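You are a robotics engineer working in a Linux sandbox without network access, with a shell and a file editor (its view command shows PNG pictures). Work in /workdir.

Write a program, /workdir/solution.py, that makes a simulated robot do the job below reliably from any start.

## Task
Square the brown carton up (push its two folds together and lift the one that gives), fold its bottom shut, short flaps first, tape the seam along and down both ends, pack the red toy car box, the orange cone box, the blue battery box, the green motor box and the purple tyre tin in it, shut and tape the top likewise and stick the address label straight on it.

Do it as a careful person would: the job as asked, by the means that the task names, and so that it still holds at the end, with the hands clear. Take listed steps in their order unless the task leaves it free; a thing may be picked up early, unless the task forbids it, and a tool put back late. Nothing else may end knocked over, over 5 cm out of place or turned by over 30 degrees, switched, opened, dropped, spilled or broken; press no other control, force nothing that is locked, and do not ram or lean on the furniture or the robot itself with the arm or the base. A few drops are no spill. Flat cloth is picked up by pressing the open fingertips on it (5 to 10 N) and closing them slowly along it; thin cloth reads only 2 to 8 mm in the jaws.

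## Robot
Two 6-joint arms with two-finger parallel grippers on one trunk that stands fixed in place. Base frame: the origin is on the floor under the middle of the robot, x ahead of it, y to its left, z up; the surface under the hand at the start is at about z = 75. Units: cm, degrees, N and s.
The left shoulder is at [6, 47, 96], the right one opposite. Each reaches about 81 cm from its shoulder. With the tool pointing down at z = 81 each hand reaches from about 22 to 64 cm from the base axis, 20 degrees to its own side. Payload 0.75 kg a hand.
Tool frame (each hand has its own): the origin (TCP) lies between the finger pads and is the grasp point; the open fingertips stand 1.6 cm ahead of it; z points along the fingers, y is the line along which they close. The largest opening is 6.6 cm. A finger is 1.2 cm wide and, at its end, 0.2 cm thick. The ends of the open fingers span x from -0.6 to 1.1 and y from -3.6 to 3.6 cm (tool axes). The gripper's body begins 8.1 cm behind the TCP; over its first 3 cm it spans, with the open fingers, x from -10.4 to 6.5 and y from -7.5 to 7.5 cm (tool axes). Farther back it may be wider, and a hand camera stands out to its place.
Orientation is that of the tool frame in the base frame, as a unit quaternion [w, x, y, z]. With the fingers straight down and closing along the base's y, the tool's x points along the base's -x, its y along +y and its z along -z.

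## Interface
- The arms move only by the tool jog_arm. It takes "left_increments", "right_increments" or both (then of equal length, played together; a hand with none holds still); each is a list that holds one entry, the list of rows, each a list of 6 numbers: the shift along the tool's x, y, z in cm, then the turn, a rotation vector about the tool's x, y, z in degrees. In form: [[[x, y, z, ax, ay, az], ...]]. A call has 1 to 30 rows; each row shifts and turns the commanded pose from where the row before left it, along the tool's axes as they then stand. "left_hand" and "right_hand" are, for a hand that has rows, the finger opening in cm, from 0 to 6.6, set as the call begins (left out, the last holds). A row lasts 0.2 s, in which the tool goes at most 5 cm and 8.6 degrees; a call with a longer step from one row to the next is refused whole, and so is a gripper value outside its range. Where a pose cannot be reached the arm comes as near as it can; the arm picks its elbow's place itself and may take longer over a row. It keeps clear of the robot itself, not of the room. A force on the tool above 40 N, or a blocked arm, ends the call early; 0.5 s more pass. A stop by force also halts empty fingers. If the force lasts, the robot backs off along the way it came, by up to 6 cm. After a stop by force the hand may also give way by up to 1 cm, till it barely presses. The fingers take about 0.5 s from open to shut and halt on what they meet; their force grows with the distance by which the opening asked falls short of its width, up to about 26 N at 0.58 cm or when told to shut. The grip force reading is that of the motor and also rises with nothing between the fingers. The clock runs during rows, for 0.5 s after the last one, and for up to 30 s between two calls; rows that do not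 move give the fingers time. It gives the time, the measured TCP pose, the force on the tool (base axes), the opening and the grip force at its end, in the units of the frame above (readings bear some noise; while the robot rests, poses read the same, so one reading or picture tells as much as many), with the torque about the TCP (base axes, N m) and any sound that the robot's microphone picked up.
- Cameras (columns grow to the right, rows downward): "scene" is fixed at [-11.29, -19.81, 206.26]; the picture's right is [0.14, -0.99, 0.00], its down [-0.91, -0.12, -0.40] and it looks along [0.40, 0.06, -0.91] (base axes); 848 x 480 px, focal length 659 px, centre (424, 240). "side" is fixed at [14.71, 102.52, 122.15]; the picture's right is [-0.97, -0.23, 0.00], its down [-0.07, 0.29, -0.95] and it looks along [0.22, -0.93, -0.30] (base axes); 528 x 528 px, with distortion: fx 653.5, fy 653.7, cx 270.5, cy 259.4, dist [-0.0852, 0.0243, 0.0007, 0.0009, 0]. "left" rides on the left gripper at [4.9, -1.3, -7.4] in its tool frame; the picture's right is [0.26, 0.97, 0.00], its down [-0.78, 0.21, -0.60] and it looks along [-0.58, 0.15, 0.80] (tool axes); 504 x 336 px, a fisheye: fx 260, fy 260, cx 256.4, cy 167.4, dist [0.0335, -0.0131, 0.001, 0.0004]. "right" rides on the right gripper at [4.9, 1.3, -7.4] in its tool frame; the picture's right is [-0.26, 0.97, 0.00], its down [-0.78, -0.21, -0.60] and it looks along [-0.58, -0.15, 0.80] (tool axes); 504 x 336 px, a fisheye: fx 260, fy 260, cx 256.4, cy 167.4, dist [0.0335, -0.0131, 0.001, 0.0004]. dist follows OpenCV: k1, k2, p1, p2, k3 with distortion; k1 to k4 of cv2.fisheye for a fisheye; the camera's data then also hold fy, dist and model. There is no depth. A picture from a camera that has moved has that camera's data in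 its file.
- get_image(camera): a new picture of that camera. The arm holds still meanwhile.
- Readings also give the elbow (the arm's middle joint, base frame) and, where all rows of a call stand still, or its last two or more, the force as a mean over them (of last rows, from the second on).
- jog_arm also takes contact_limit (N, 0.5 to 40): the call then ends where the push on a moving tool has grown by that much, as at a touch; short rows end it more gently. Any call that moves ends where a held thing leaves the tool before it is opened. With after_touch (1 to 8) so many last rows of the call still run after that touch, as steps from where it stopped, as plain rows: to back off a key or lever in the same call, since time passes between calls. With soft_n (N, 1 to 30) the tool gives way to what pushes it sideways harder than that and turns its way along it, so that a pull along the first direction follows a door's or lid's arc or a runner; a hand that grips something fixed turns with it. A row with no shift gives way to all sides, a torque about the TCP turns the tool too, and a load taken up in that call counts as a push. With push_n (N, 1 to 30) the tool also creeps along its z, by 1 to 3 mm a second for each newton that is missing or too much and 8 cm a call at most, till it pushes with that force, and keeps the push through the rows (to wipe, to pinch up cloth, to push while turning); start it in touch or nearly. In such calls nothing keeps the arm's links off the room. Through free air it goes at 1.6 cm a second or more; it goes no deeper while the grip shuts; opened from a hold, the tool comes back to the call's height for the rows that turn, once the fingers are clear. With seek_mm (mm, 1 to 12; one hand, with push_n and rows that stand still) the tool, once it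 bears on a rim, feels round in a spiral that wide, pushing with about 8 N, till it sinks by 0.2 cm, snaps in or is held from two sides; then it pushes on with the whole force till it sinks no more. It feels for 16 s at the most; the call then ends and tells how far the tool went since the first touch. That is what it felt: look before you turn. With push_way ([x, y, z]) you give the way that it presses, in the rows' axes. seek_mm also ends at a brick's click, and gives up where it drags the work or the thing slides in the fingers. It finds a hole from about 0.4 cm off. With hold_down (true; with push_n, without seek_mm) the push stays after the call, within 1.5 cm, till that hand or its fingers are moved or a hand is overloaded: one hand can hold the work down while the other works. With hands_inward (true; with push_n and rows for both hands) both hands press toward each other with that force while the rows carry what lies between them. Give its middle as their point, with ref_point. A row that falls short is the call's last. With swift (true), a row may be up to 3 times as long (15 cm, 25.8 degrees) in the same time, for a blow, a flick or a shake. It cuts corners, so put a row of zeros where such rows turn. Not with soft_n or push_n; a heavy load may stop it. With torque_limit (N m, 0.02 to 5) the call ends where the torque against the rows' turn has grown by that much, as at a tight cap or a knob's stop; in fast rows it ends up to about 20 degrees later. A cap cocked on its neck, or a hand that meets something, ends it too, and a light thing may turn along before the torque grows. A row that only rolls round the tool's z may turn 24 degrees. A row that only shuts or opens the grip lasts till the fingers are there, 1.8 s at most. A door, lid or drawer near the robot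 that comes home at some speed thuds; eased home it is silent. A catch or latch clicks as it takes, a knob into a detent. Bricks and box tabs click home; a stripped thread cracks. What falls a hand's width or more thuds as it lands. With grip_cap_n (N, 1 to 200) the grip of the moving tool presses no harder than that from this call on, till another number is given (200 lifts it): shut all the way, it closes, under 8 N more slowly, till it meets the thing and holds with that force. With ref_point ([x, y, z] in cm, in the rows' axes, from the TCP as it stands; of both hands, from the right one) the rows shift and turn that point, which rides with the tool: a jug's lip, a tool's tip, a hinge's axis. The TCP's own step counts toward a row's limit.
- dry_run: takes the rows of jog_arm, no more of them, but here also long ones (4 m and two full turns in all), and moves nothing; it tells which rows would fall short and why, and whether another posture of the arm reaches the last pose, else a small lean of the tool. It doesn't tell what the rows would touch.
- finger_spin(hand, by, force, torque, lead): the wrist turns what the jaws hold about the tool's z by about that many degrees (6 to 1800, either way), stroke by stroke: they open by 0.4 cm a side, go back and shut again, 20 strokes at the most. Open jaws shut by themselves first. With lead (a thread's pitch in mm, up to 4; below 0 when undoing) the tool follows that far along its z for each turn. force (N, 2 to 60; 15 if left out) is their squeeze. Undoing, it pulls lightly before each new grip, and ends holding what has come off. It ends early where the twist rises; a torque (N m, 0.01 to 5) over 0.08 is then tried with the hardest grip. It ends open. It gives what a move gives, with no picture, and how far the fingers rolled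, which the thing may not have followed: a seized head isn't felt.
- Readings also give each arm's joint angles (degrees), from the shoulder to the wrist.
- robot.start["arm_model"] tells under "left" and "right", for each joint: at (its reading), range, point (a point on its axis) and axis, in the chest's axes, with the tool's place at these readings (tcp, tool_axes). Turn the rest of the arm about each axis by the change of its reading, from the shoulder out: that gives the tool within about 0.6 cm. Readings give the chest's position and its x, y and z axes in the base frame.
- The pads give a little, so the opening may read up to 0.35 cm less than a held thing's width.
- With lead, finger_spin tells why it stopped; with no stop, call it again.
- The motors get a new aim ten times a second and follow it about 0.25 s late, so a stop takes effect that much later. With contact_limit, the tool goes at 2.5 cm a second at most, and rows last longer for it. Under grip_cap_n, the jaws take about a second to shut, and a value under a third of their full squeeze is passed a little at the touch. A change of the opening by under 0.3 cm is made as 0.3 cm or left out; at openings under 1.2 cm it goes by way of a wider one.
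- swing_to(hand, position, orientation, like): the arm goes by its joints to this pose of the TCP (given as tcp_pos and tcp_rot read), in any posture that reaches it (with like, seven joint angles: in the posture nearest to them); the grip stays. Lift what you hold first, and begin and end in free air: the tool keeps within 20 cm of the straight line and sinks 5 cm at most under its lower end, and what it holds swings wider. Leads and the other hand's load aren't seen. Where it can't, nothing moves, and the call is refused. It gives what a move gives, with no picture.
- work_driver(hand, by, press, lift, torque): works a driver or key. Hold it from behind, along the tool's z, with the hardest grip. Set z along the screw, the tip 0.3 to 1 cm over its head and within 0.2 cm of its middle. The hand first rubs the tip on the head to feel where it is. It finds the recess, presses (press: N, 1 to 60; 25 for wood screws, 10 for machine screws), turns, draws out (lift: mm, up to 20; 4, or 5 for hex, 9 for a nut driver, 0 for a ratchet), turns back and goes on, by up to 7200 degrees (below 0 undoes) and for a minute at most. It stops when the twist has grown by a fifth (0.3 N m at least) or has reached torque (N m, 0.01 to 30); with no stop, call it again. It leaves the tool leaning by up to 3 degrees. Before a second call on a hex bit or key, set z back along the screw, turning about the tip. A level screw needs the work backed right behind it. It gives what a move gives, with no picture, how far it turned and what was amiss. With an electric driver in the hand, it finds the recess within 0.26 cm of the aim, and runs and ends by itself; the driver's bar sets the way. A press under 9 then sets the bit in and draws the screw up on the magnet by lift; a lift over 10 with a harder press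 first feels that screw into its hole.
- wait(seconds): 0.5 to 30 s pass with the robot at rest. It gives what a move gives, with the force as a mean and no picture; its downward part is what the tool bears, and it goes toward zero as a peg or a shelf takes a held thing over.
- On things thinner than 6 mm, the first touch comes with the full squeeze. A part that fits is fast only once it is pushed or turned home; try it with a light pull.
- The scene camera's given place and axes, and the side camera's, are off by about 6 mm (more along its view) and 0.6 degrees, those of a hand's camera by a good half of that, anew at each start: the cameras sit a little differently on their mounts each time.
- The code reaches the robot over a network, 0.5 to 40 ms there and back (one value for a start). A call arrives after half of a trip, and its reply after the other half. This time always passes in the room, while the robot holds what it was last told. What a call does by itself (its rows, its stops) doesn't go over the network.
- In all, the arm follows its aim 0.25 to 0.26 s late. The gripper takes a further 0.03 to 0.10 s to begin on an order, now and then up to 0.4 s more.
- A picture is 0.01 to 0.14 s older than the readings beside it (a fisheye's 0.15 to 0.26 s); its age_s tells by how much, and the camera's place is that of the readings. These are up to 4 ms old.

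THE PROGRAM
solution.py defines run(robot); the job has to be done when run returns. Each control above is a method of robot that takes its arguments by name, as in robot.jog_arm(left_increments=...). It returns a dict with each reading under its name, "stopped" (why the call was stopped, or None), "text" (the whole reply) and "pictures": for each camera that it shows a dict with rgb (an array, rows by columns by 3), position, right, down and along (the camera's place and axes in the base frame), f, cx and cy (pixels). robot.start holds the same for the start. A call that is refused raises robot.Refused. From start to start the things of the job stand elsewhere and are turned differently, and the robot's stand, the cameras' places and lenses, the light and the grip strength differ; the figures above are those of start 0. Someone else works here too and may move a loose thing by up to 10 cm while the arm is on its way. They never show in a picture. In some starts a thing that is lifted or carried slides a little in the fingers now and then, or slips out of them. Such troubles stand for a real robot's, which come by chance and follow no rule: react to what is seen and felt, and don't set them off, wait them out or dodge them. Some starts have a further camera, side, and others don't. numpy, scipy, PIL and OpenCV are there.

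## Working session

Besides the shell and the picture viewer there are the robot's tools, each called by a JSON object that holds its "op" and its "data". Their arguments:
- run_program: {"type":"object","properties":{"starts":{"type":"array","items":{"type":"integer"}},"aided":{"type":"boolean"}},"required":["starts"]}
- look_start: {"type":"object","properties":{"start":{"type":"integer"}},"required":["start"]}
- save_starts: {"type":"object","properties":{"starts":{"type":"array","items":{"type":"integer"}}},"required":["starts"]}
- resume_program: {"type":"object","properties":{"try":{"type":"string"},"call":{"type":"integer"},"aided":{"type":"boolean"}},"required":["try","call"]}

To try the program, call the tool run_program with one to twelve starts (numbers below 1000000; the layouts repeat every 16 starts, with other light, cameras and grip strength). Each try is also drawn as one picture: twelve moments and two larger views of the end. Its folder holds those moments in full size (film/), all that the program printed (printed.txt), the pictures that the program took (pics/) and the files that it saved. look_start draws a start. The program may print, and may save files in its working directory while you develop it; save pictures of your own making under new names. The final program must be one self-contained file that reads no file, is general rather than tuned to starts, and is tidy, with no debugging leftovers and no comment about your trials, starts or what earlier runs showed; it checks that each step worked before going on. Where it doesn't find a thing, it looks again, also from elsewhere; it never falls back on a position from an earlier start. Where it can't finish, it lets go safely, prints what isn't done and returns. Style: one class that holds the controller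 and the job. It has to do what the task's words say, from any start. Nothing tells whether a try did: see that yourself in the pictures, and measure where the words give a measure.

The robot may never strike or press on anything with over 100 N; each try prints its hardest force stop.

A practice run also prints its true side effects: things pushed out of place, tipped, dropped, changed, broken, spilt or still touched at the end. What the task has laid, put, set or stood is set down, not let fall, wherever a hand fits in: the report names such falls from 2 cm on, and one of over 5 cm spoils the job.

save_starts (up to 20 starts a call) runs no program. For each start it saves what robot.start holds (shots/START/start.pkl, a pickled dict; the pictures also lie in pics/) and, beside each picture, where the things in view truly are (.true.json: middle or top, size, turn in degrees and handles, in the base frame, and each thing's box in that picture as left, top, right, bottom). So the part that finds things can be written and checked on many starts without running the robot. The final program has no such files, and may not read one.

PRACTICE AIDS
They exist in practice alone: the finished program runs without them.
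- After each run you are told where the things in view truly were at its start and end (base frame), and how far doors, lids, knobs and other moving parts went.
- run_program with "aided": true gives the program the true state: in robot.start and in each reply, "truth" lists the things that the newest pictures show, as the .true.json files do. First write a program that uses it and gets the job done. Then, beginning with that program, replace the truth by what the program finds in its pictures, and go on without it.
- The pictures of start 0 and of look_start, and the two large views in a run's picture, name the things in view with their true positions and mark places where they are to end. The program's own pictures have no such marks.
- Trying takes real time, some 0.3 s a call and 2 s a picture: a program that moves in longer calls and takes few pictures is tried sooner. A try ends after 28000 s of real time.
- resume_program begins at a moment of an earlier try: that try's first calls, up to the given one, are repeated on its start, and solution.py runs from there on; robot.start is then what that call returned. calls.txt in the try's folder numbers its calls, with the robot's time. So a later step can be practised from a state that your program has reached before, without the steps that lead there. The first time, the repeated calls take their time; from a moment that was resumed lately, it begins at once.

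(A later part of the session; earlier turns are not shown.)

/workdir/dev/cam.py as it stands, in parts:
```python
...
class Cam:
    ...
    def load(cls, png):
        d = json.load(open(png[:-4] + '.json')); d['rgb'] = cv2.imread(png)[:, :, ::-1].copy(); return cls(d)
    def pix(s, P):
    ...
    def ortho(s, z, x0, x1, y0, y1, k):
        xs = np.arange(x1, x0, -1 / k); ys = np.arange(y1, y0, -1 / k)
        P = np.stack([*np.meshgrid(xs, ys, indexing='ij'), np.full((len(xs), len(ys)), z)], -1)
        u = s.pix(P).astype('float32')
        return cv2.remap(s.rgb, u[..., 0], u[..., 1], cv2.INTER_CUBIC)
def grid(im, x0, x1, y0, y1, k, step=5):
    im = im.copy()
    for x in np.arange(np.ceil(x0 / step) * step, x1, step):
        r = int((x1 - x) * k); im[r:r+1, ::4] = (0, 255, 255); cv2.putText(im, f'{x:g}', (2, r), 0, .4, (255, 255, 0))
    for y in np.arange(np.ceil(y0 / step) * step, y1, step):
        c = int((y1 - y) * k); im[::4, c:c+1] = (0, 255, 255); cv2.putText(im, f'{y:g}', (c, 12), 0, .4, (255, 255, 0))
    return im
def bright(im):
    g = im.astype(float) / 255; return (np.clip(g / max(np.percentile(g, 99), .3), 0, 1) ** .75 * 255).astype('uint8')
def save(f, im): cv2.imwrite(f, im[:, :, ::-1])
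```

View /workdir/v/a.png

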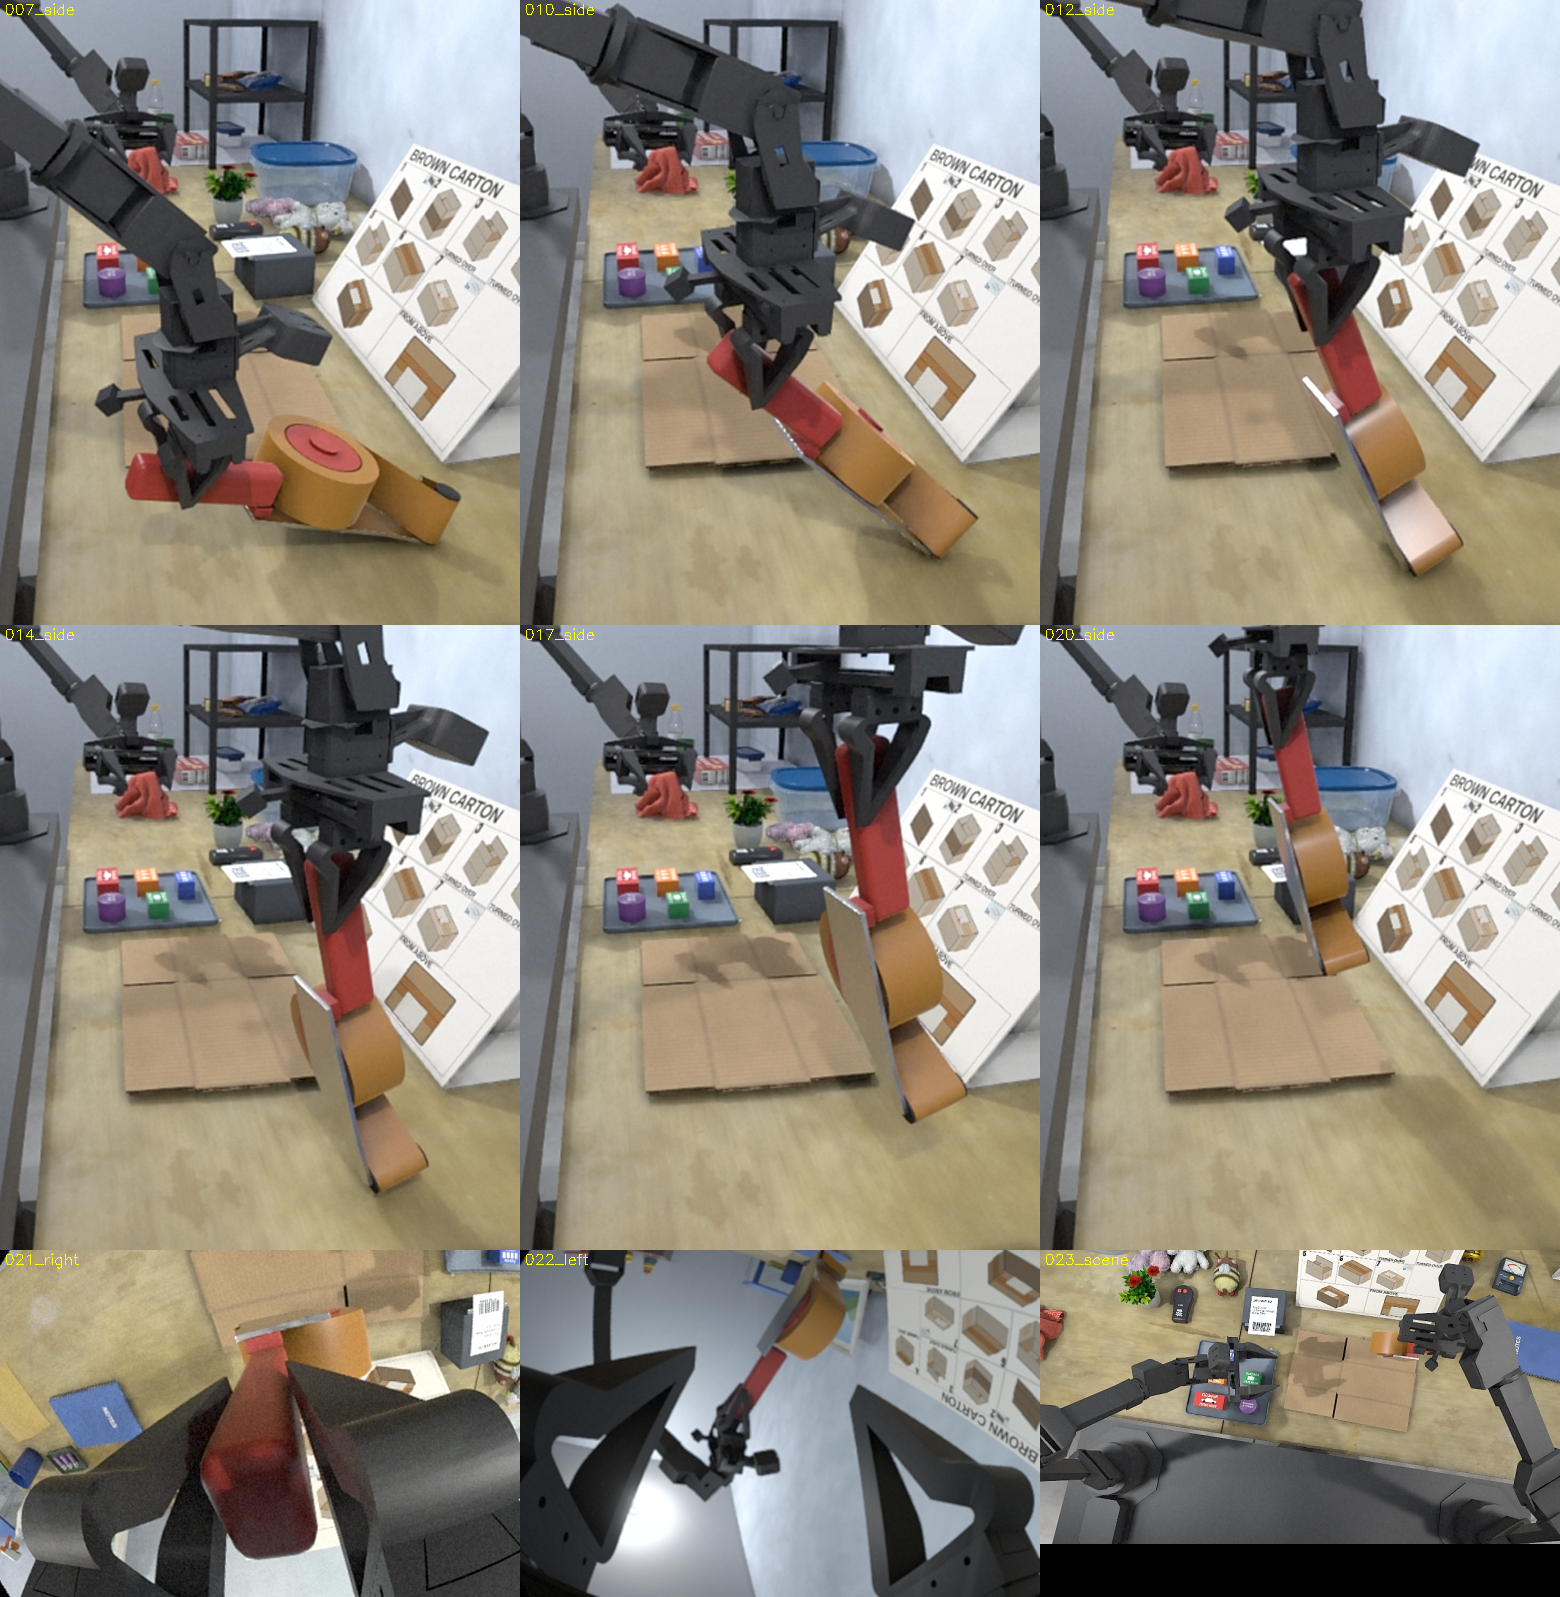

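```bash
cd /workdir; ls; ls dev runs; cat dev/base.py; cat dev/e5.py
```

```text
dev
pics
runs
shots
solution.py
start0
v
dev:
base.py
cam.py
e1.py
e2.py
e3.py
e3b.py
e3c.py
e4.py
e5.py
m

runs:
002_start11
003_start11
004_start11
005_start11
006_start11
007_start10
008_start10
009_start10
010_start10
011_start10
012_start11
import time, json, pickle
import numpy as np, cv2
from scipy.spatial.transform import Rotation as Rot
np.set_printoptions(precision=2, suppress=True, linewidth=200)
A = lambda *v: np.array(v, float)
def unit(v):
    v = np.asarray(v, float); return v / np.linalg.norm(v)
def quat(q): return Rot.from_quat([q[1], q[2], q[3], q[0]]).as_matrix()
def turn(axis, deg): return Rot.from_rotvec(unit(axis) * np.radians(deg)).as_matrix()
def axes(z, y=None, x=None):
    z = unit(z)
    if y is not None:
        x = unit(np.cross(y, z))
    else:
        x = unit(np.asarray(x, float) - z * np.dot(x, z))
    return np.column_stack([x, np.cross(z, x), z])
DOWN = axes([0, 0, -1], [0, 1, 0])
X, Y, Z = np.eye(3)
def rv(R): return np.degrees(Rot.from_matrix(R).as_rotvec())

class Dev:
    def __init__(s, robot):
        s.robot = robot; s.last = robot.start
        s.cmd = {h: s.pose(h) for h in ('left', 'right')}
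        s.n = 0
        if robot.start['t'] > 0 and 'FROM' in globals():
            import glob
            log = pickle.load(open(glob.glob(f'/workdir/runs/{FROM}*/cmd.pkl')[0], 'rb'))
            s.n, s.cmd = log[robot.start['t']]
        s.log = {}
    def pose(s, h): return np.array(s.last[h + '_tcp_pos'], float), quat(s.last[h + '_tcp_rot'])
    def rows(s, h, way, step, ang):
        p, R = s.cmd[h]; out = []
        for q, S in way:
            q = np.asarray(q, float); w = Rot.from_matrix(R.T @ S).as_rotvec()
            n = max(1, int(np.ceil(max(np.linalg.norm(q - p) / step, np.degrees(np.linalg.norm(w)) / ang))))
            for i in range(1, n + 1):
                out.append((p + (q - p) * i / n, R @ Rot.from_rotvec(w * i / n).as_matrix()))
            p, R = q, S
        return out
    def go(s, left=None, right=None, step=3.0, ang=7.0, lo=None, ro=None, quiet=False, **kw):
        ways = {h: (w if isinstance(w, list) else [w]) for h, w in (('left', left), ('right', right)) if w is not None}
        tracks = {h: s.rows(h, w, step, ang) for h, w in ways.items()}
        n = max(len(t) for t in tracks.values())
        for h, t in tracks.items():
            tracks[h] = t + [t[-1]] * (n - len(t))
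        for a in range(0, n, 30):
            args = dict(kw)
            for h, t in tracks.items():
                p, R = s.cmd[h]; rows = []
                for q, S in t[a:a + 30]:
                    rows.append([float(v) for v in np.r_[R.T @ (q - p), rv(R.T @ S)]]); p, R = q, S
                s.cmd[h] = (p, R); args[h + '_increments'] = [rows]
                o = lo if h == 'left' else ro
                if o is not None: args[h + '_hand'] = o
            t0 = time.time()
            s.last = s.robot.jog_arm(**args); s.n += 1
            if not quiet:
                for h in tracks: s.report(h, time.time() - t0)
            if s.last['stopped']:
                print('   STOP', s.last['stopped'])
                for h in tracks: s.cmd[h] = s.pose(h)
            s.log[s.last['t']] = (s.n, dict(s.cmd)); pickle.dump(s.log, open('cmd.pkl', 'wb'))
            if s.last['stopped']: return False
        return True
    def report(s, h, dt=0):
        p, R = s.pose(h); q, S = s.cmd[h]
        print(f"#{s.n} t={s.last['t']:.1f} ({dt:.1f}s) {h[0]} p={p} err={p - q} rot={rv(R @ S.T).round(1)} F={np.array(s.last[h + '_force'])} o={s.last[h + '_opening']} g={s.last[h + '_finger_force']} j={np.array(s.last[h + '_joint angles']).round().astype(int)}", s.last.get('sound', ''))
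    def pic(s, cam):
        r = s.robot.get_image(camera=cam); s.n += 1
        s.seen = r
        return r['pictures'][cam]
    def tr(s, cam='scene'):
        s.pic(cam); T = {t['name']: t for t in s.seen.get('truth', [])}
        s.T = T
        c = T.get('brown carton')
        print('   carton', c and (c['centre'], c.get('yaw'), c.get('tilt')), {n[13:].replace(' flap', '').replace('bottom', 'b').replace('top', 't'): t['now'] for n, t in T.items() if 'now' in t})
        return T
def run(robot):
    d = Dev(robot)
    G = turn(Z, 8) @ DOWN; u = turn(Z, 8) @ X
    p = A(32, -42.9, 77.2)
    d.go(right=(p + 12 * Z, G), left=(A(33, 10, 100), axes([0.2, -1, -.25], y=[1, 0.2, 0])), ro=5, quiet=True)
    d.go(right=(p, G), step=1.5)
    d.go(right=[d.cmd['right']] * 4, ro=0); d.pic('right')
    for a in (20, 45, 60, 75):
        r = np.radians(a); d.go(right=(p + u * 25 * (1 - np.cos(r)) * .6 + Z * (25 * np.sin(r) + 1.3), G), step=1); d.pic('side')
    d.go(right=(d.cmd['right'][0] + 8 * Z, G), step=1); d.pic('side'); d.pic('right')
    d.go(right=(A(41, -20, 112), DOWN), step=2); d.pic('side'); d.pic('right'); d.pic('left'); d.pic('scene')
```

```bash
cd /workdir; cat dev/cam.py; cat dev/m; cat shots/11/pics/000_scene.true.json | head -c 6000
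```

```text
import json, numpy as np, cv2
class Cam:
    def __init__(s, d):
        s.p = np.array(d['position'], float); s.R = np.column_stack([d['right'], d['down'], d['along']]).astype(float)
        s.f = np.array([d['f'], d.get('fy', d['f'])], float); s.c = np.array([d['cx'], d['cy']], float)
        s.k = np.array(d['dist'], float) if 'dist' in d else None; s.model = d.get('model'); s.rgb = d.get('rgb')
    @classmethod
    def load(cls, png):
        d = json.load(open(png[:-4] + '.json')); d['rgb'] = cv2.imread(png)[:, :, ::-1].copy(); return cls(d)
    def pix(s, P):
        q = (np.asarray(P, float) - s.p) @ s.R
        if s.model == 'fisheye':
            r = np.hypot(q[..., 0], q[..., 1]) + 1e-9; t = np.arctan2(r, q[..., 2]); k = s.k
            u = q[..., :2] * (t * (1 + k[0]*t**2 + k[1]*t**4 + k[2]*t**6 + k[3]*t**8) / r)[..., None]
        else:
            u = q[..., :2] / q[..., 2:]
            if s.k is not None:
                k = s.k; x, y = u[..., 0], u[..., 1]; r2 = x*x + y*y; g = 1 + k[0]*r2 + k[1]*r2**2 + k[4]*r2**3
                u = np.stack([x*g + 2*k[2]*x*y + k[3]*(r2 + 2*x*x), y*g + k[2]*(r2 + 2*y*y) + 2*k[3]*x*y], -1)
        return u * s.f + s.c
    def ray(s, uv):
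        u = (np.asarray(uv, float) - s.c) / s.f
        if s.model == 'fisheye':
            r = np.linalg.norm(u, axis=-1) + 1e-9; t = r.copy(); k = s.k
            for _ in range(8): t = r / (1 + k[0]*t**2 + k[1]*t**4 + k[2]*t**6 + k[3]*t**8)
            q = np.concatenate([u * (np.sin(t) / r)[..., None], np.cos(t)[..., None]], -1)
        else:
            if s.k is not None:
                sh = u.shape; u = cv2.undistortPoints(u.reshape(-1, 1, 2), np.eye(3), s.k).reshape(sh)
            q = np.concatenate([u, np.ones(u.shape[:-1] + (1,))], -1); q /= np.linalg.norm(q, axis=-1, keepdims=True)
        return q @ s.R.T
    def at(s, uv, z):
        d = s.ray(uv); return s.p + d * ((z - s.p[2]) / d[..., 2])[..., None]
    def ortho(s, z, x0, x1, y0, y1, k):
        xs = np.arange(x1, x0, -1 / k); ys = np.arange(y1, y0, -1 / k)
        P = np.stack([*np.meshgrid(xs, ys, indexing='ij'), np.full((len(xs), len(ys)), z)], -1)
        u = s.pix(P).astype('float32')
        return cv2.remap(s.rgb, u[..., 0], u[..., 1], cv2.INTER_CUBIC)
def grid(im, x0, x1, y0, y1, k, step=5):
    im = im.copy()
    for x in np.arange(np.ceil(x0 / step) * step, x1, step):
        r = int((x1 - x) * k); im[r:r+1, ::4] = (0, 255, 255); cv2.putText(im, f'{x:g}', (2, r), 0, .4, (255, 255, 0))
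    for y in np.arange(np.ceil(y0 / step) * step, y1, step):
        c = int((y1 - y) * k); im[::4, c:c+1] = (0, 255, 255); cv2.putText(im, f'{y:g}', (c, 12), 0, .4, (255, 255, 0))
    return im
def bright(im):
    g = im.astype(float) / 255; return (np.clip(g / max(np.percentile(g, 99), .3), 0, 1) ** .75 * 255).astype('uint8')
def save(f, im): cv2.imwrite(f, im[:, :, ::-1])
#!/usr/bin/env python3
"""m [-r RUNPREFIX] [-o out] cols width cam/i,j,k[/x0,y0,x1,y1] ...   (cam: scene side left right film or a glob of saved files; index 'a' = all, 'i:j' slice; start pictures left out)"""
import sys, cv2, numpy as np, os, glob
a = sys.argv[1:]; run = ''; out = '/workdir/v/a.png'
while a[0].startswith('-'):
    if a[0] == '-r': run = a[1]
    if a[0] == '-o': out = '/workdir/v/' + a[1] + '.png'
    a = a[2:]
run = sorted(glob.glob(f'/workdir/runs/{run}*'))[-1]
cols, w = int(a[0]), int(a[1]); ims = []
if os.path.exists(out): os.remove(out)
for spec in a[2:]:
    cam, *r = spec.split('/')
    if cam == 'film': fs = sorted(glob.glob(f'{run}/film/*.png'))
    elif cam in ('scene', 'side', 'left', 'right'): fs = [f for f in sorted(glob.glob(f'{run}/pics/*_{cam}.png'), key=lambda f: int(os.path.basename(f).split('_')[0])) if '/000_' not in f]
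    else: fs = sorted(glob.glob(f'{run}/{cam}.png') + glob.glob(f'{run}/{cam}.jpg'))
    sel = []
    for i in (r[0] if r else 'a').split(','):
        if i == 'a': sel += fs
        elif ':' in i: sel += fs[slice(*[int(v) if v else None for v in i.split(':')])]
        elif -len(fs) <= int(i) < len(fs): sel.append(fs[int(i)])
    for f in sel:
        im = cv2.imread(f)
        if len(r) > 1:
            x0, y0, x1, y1 = map(int, r[1].split(',')); im = im[y0:y1, x0:x1]
        g = im.astype(float) / 255
        im = (np.clip(g / max(np.percentile(g, 99), .3), 0, 1) ** 0.75 * 255).astype('uint8')
        im = cv2.resize(im, (w, round(im.shape[0] * w / im.shape[1])), interpolation=cv2.INTER_CUBIC if w > im.shape[1] else cv2.INTER_AREA)
        cv2.putText(im, os.path.basename(f)[:-4], (4, 14), 0, .5, (0, 255, 255), 1)
        ims.append(im)
rows = []
for i in range(0, len(ims), cols):
    r = ims[i:i + cols]; h = max(m.shape[0] for m in r)
    r = np.hstack([np.pad(m, ((0, h - m.shape[0]), (0, 0), (0, 0))) for m in r]); rows.append(np.pad(r, ((0, 0), (0, cols * w - r.shape[1]), (0, 0))))
cv2.imwrite(out, np.vstack(rows)); print(run, len(ims), np.vstack(rows).shape)
{"time_s": 0.0, "things": [{"name": "brown carton", "centre": [41.1, -3.0, 75.2], "size": [22.0, 10.1, 0.4], "yaw": -92.0, "tilt": 0, "foot_top_z": [75.0, 75.3]}, {"name": "red toy car box", "centre": [27.7, 29.3, 77.2], "size": [8.5, 4.0, 3.6], "yaw": -90.0, "tilt": 0, "foot_top_z": [75.4, 79.0], "box": [250, 231, 306, 263]}, {"name": "brown carton inside", "top": [36.6, -2.9, 82.8], "size": [20.8, 13.8], "yaw": -92.0}, {"name": "orange cone box", "centre": [35.1, 29.7, 77.0], "size": [7.0, 4.2, 3.2], "yaw": -90.0, "tilt": 0, "foot_top_z": [75.4, 78.6], "box": [261, 191, 307, 222]}, {"name": "blue battery box",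 "centre": [42.0, 26.5, 77.2], "size": [6.0, 3.1, 3.6], "yaw": -90.0, "tilt": 0, "foot_top_z": [75.4, 79.0], "box": [289, 159, 328, 186]}, {"name": "green motor box", "centre": [36.1, 18.5, 76.9], "size": [5.0, 3.6, 3.0], "yaw": -90.0, "tilt": 0, "foot_top_z": [75.4, 78.4], "box": [330, 198, 362, 224]}, {"name": "purple tyre tin", "centre": [28.1, 18.1, 77.2], "size": [4.9, 4.9, 3.6], "yaw": -90.0, "tilt": 0, "foot_top_z": [75.4, 79.0], "box": [325, 239, 355, 269]}, {"name": "address label", "centre": [53.8, 17.8, 82.5], "size": [7.6, 11.4, 0.0], "yaw": -86.0, "tilt": 0, "foot_top_z": [82.4, 82.6], "box": [339, 75, 388, 140]}, {"name": "grey order tray", "centre": [34.5, 24.5, 75.6], "size": [24.0, 23.0, 1.2], "yaw": -90.0, "tilt": 0, "foot_top_z": [75.0, 76.2], "box": [236, 148, 388, 287]}, {"name": "brown carton left bottom flap", "centre": [32.7, 0.8, 75.8], "handles": [[29.7, -1.5, 75.9]], "moves": "turns", "axis": [-0.03, -1.0, 0.03], "pivot": [36.5, 0.7, 75.8], "now": 0.0, "shut_open": [90.0, 0.0], "box": [397, 252, 470, 272]}, {"name": "brown carton front bottom flap", "centre": [32.2, -2.7, 75.2], "handles": [[29.3, 0.9, 75.2]], "moves": "turns", "axis": [0.03, 1.0, 0.0], "pivot": [36.0, -2.8, 75.2], "now": 0.0, "shut_open": [90.0, 0.0], "box": [397, 259, 470, 275]}, {"name": "brown carton left wall", "centre": [41.2, 0.5, 75.8], "moves": "turns", "axis": [-1.0, 0.03, 0.0], "pivot": [41.0, -7.0, 75.9], "now": 2.0, "shut_open": [90.0, 0.0], "box": [406, 168, 493, 216]}, {"name": "label feeder", "centre": [56.4, 18.0, 78.7], "size": [12.0, 11.8, 7.5], "yaw": -86.0, "tilt": 0, "foot_top_z": [75.0, 82.5], "box": [329, 61, 403, 137]}, {"name": "remote control", "centre": [56.2, 44.0, 76.3], "size": [6.3, 11.8, 2.7], "yaw": -86.0, "tilt": 0, "foot_top_z": [75.0, 77.7],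 "box": [227, 60, 252, 109]}, {"name": "brown carton back bottom flap", "centre": [31.8, -17.7, 76.1], "handles": [[28.7, -21.2, 76.1]], "moves": "turns", "axis": [-0.03, -1.0, 0.0], "pivot": [35.6, -17.8, 76.1], "now": 0.0, "shut_open": [90.0, 0.0], "box": [525, 242, 604, 295]}, {"name": "brown carton left top flap", "centre": [49.7, 0.2, 75.8], "handles": [[52.7, 0.2, 75.8]], "moves": "turns", "axis": [0.03, 1.0, -0.03], "pivot": [45.9, 0.4, 75.8], "now": 0.0, "shut_open": [90.0, 0.0], "box": [415, 131, 499, 182]}]}
```

View /workdir/start0/pics/000_scene.png

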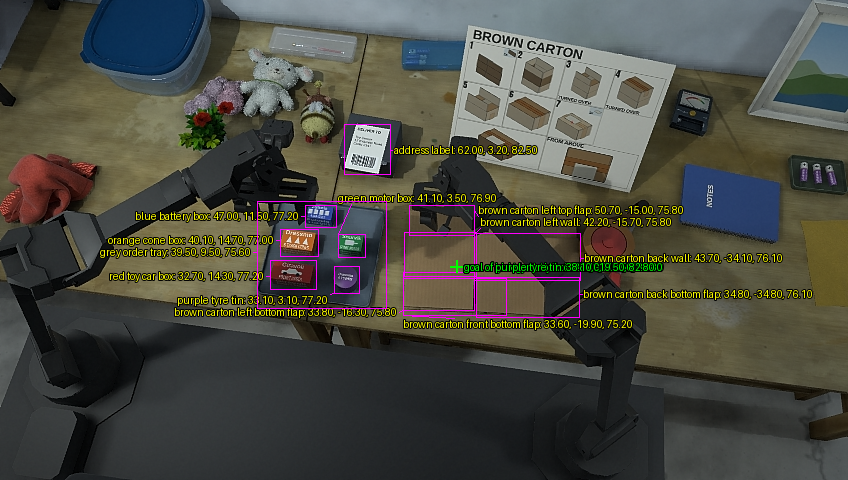

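```bash
cd /workdir; dev/m -r 012 2 640 side/-1 left/-1 right/-1 scene/-1; cat runs/012*/calls.txt; cat runs/012*/printed.txt
```

```text
/workdir/runs/012_start11 4 (1067, 1280, 3)
1 3.8 s jog_arm
2 5.9 s jog_arm
3 7.4 s jog_arm
4 7.4 s get_image
5 9.9 s jog_arm
6 10.0 s get_image
7 12.5 s jog_arm
8 12.5 s get_image
9 14.2 s jog_arm
10 14.2 s get_image
11 15.8 s jog_arm
12 15.8 s get_image
13 17.9 s jog_arm
14 17.9 s get_image
15 17.9 s get_image
16 20.6 s jog_arm
17 20.6 s get_image
18 20.7 s get_image
19 20.7 s get_image
20 20.7 s get_image
#2 t=5.9 (1.2s) r p=[ 32.27 -42.48  77.67] err=[0.27 0.42 0.47] rot=[ 1.2 -0.7 -0.2] F=[ 1.9 -0.5  3.9] o=5.01 g=0.1 j=[  9  12   0 140   2  27  -1] 
#3 t=7.4 (1.3s) r p=[ 32.26 -42.48  77.61] err=[0.26 0.42 0.41] rot=[ 1.2 -0.8 -0.7] F=[ 0.3 -1.3  7.6] o=2.31 g=33.3 j=[  9  12   0 140   2  27   0] 
#5 t=9.9 (1.8s) r p=[ 32.03 -42.56  86.09] err=[-0.87  0.21 -0.96] rot=[0.8 1.9 0.3] F=[-0.5 -0.3 -8.8] o=2.16 g=32.8 j=[  9  -2   0 134   1  50   0] 
#7 t=12.5 (2.3s) r p=[ 35.87 -42.19  94.96] err=[-0.48  0.1  -1.22] rot=[0.8 2.2 0.1] F=[ 1.3  1.2 -7.8] o=2.19 g=32.9 j=[  8  -5   0 118   1  70   0] 
#9 t=14.2 (1.3s) r p=[ 38.94 -41.79  99.84] err=[-0.49  0.07 -0.31] rot=[1.  0.5 0.1] F=[-7.1 -1.4 -7.3] o=2.19 g=32.8 j=[  8  -3   0 106   1  78   0] 
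#11 t=15.8 (1.3s) r p=[ 42.51 -41.4  102.26] err=[-0.5  -0.05 -0.39] rot=[1.  0.6 0. ] F=[-7.4 -0.7 -7.7] o=2.16 g=32.6 j=[ 8  3  0 94  1 84  0] 
#13 t=17.9 (1.6s) r p=[ 42.69 -41.41 110.26] err=[-0.32 -0.06 -0.39] rot=[1.  0.6 0.3] F=[-8.1 -0.1 -9.1] o=2.16 g=33.4 j=[ 8  3  0 78  1 99  0] 
#16 t=20.6 (1.9s) r p=[ 40.85 -20.44 111.97] err=[-0.15 -0.44 -0.03] rot=[0.7 0.5 0.2] F=[ -9.7  -7.4 -10.6] o=2.16 g=33.2 j=[ 37  19   0  53   1 108  37] 
```

View /workdir/v/a.png

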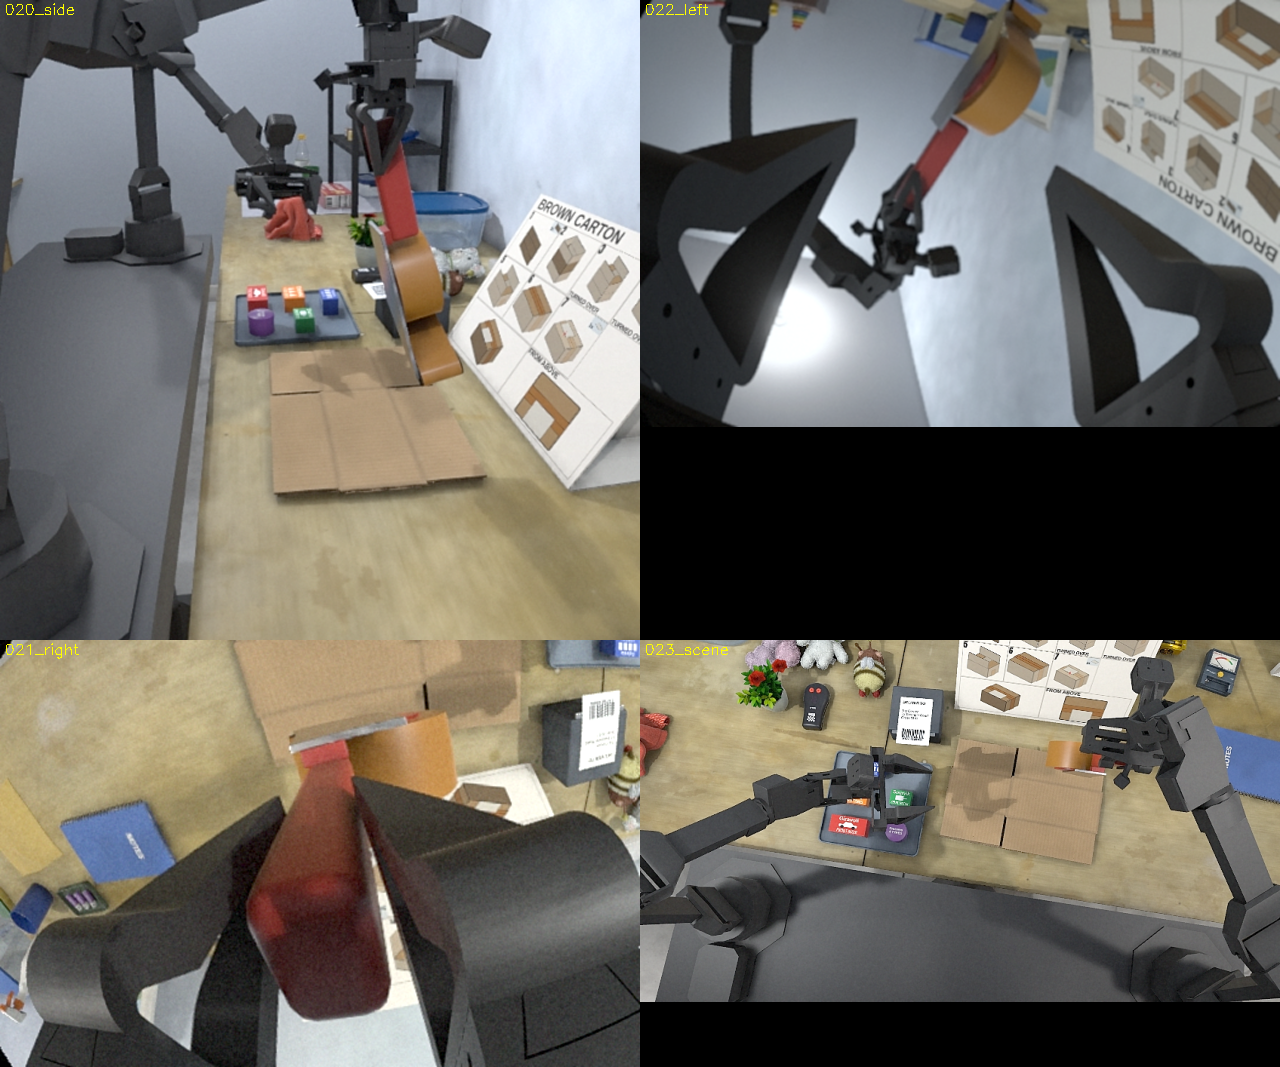

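```bash
cd /workdir; ls runs/002*/pics runs/003*/pics runs/011*/pics | tr '\n' ' '; ls v; cat dev/e2.py; cat dev/e4.py
```

```text
runs/002_start11/pics: 000_left.json 000_left.png 000_right.json 000_right.png 000_scene.json 000_scene.png 000_side.json 000_side.png 007_right.json 007_right.png 009_right.json 009_right.png 010_side.json 010_side.png 012_right.json 012_right.png 013_side.json 013_side.png 017_right.json 017_right.png 018_scene.json 018_scene.png  runs/003_start11/pics: 000_left.json 000_left.png 000_right.json 000_right.png 000_scene.json 000_scene.png 000_side.json 000_side.png 004_right.json 004_right.png 006_right.json 006_right.png 008_right.json 008_right.png 010_right.json 010_right.png 013_right.json 013_right.png 015_right.json 015_right.png 016_side.json 016_side.png 018_right.json 018_right.png 019_side.json 019_side.png 022_right.json 022_right.png 023_side.json 023_side.png 025_right.json 025_right.png 026_side.json 026_side.png 029_side.json 029_side.png  runs/011_start10/pics: 030_side.json 030_side.png 032_side.json 032_side.png 034_side.json 034_side.png 036_side.json 036_side.png 039_side.json 039_side.png a.png
b.png
m0.png
m1.png
m2.png
m3.png
def run(robot):
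    d = Dev(robot)
    d.go(right=(A(35, -35, 100), DOWN), left=(A(35,25,105), DOWN), quiet=True)
    R = turn(Z,90)@DOWN
    d.go(right=(A(55, -42, 88), turn(Z,-90)@DOWN), quiet=True); d.pic('right')
    d.go(right=(A(55, -42, 84), turn(X,-20)@turn(Z,-90)@DOWN), quiet=True); d.pic('right')
    d.go(right=(A(50, -42, 92), turn(Z,-90)@DOWN), quiet=True); d.pic('right')
    d.go(right=(A(42, -40, 100), turn(Z,-90)@DOWN), quiet=True); d.pic('right')
    G = turn(Z,5)@DOWN
    d.go(right=(A(38, -42.3, 88), G)); d.pic('right')
    d.go(right=(A(38, -42.3, 77.3), G), step=1.5); d.pic('right'); d.pic('side')
    d.go(right=[d.cmd['right']]*4, ro=0); d.pic('right'); d.pic('side')
    d.go(right=(A(38, -42.3, 83), G), step=.7); d.pic('right'); d.pic('side')
    d.go(right=(A(38, -42.3, 92), G), step=1); d.pic('right'); d.pic('side')
    d.go(right=[d.cmd['right']]*15); d.pic('side')
def run(robot):
    d = Dev(robot)
    cam = np.array(robot.start['pictures']['side']['position'])
    p = A(36, -36, 103); c = p + A(0, 0, 6)
    v = unit(c - cam); z = unit(-Z + v * v[2]); out = []
    d.go(left=(A(35, 30, 105), DOWN), quiet=True)
    for name, R, o in (('xz', axes(z, y=v), 6.6), ('xz0', axes(z, y=v), 0), ('yz0', axes(z, x=-v), 0), ('yz2', axes(z, x=-v), 2.2), ('yz', axes(z, x=-v), 6.6), ('in', axes(z, x=-v) @ turn(Z, 35), 6.6)):
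        d.go(right=[(p, R)] * 3, ro=o); d.go(right=[(p, R)] * 3, quiet=True)
        out.append((name, d.pose('right'), d.pic('side'), d.pic('right')))
    pickle.dump(out, open('g.pkl', 'wb'))
```

```bash
cd /workdir; dev/m -r 003 2 700 right/0,1,2,3
```

```text
/workdir/runs/003_start11 4 (934, 1400, 3)
```

View /workdir/v/a.png

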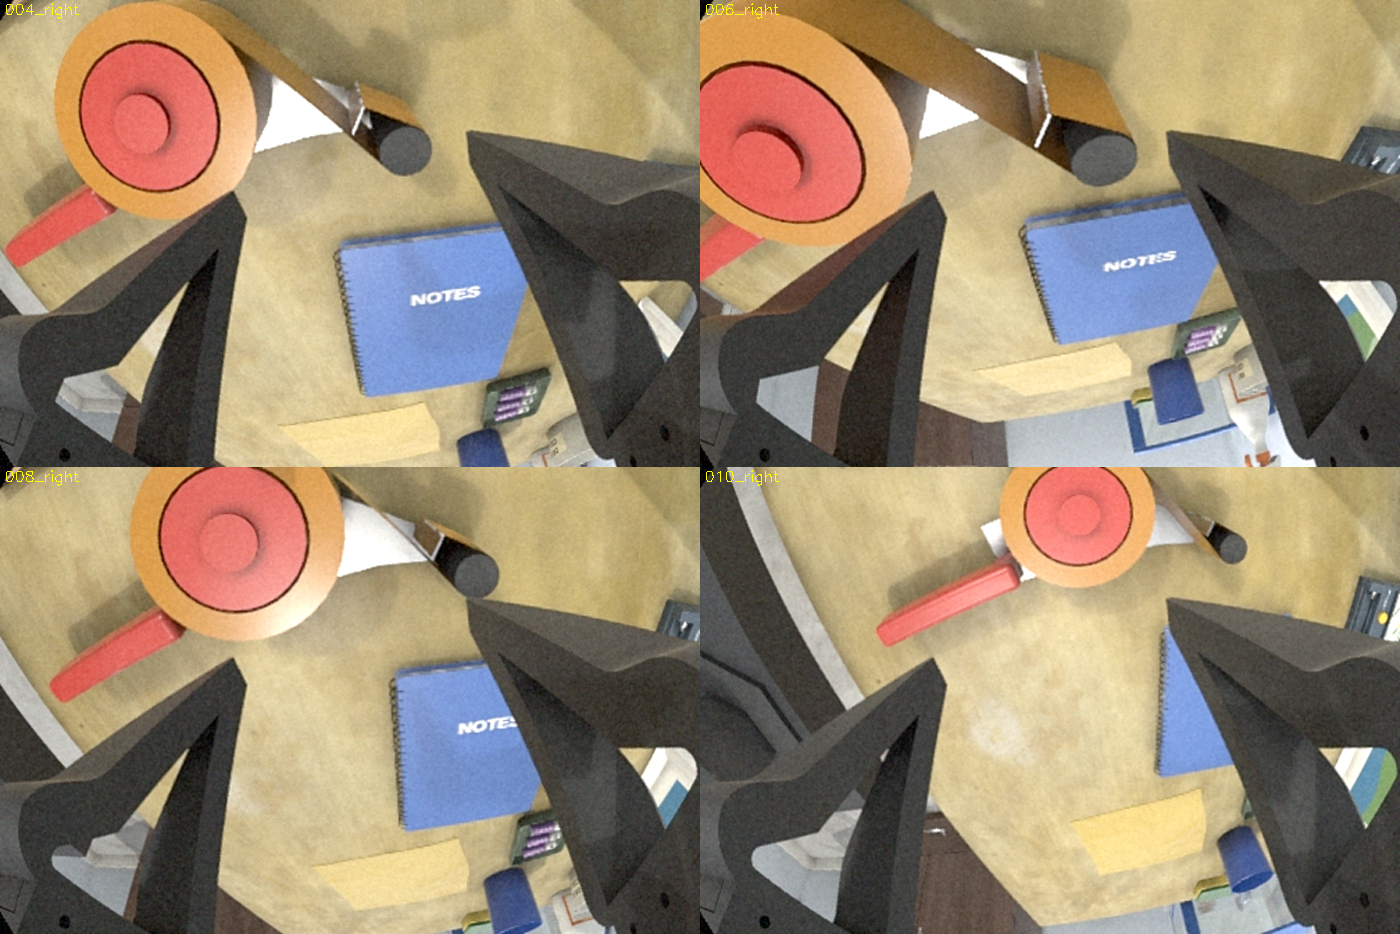

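```bash
cd /workdir
python3 - <<'E'
import sys; sys.path.insert(0,'dev')
from cam import *
c=Cam.load('runs/012_start11/pics/020_side.png')
xs=np.arange(30,60,1/25); zs=np.arange(120,78,-1/25)
P=np.stack([*np.meshgrid(xs,zs)],-1); P=np.stack([P[...,0],np.full(P.shape[:2],-21.),P[...,1]],-1)
u=c.pix(P).astype('float32'); im=bright(cv2.remap(c.rgb,u[...,0],u[...,1],cv2.INTER_CUBIC))
for x in range(30,60,5): im[::4,int((x-30)*25)]=(0,255,255); cv2.putText(im,str(x),(int((x-30)*25),12),0,.4,(255,255,0))
for z in range(80,120,5): im[int((120-z)*25),::4]=(0,255,255); cv2.putText(im,str(z),(0,int((120-z)*25)),0,.4,(255,255,0))
c=Cam.load('runs/003_start11/pics/010_right.png')
im2=grid(bright(c.ortho(79.5,25,67,-55,-25,25)),25,67,-55,-25,25)
save('v/a.png',np.hstack([im,im2[:im.shape[0]]]))
E
```

```text
(no output)
```

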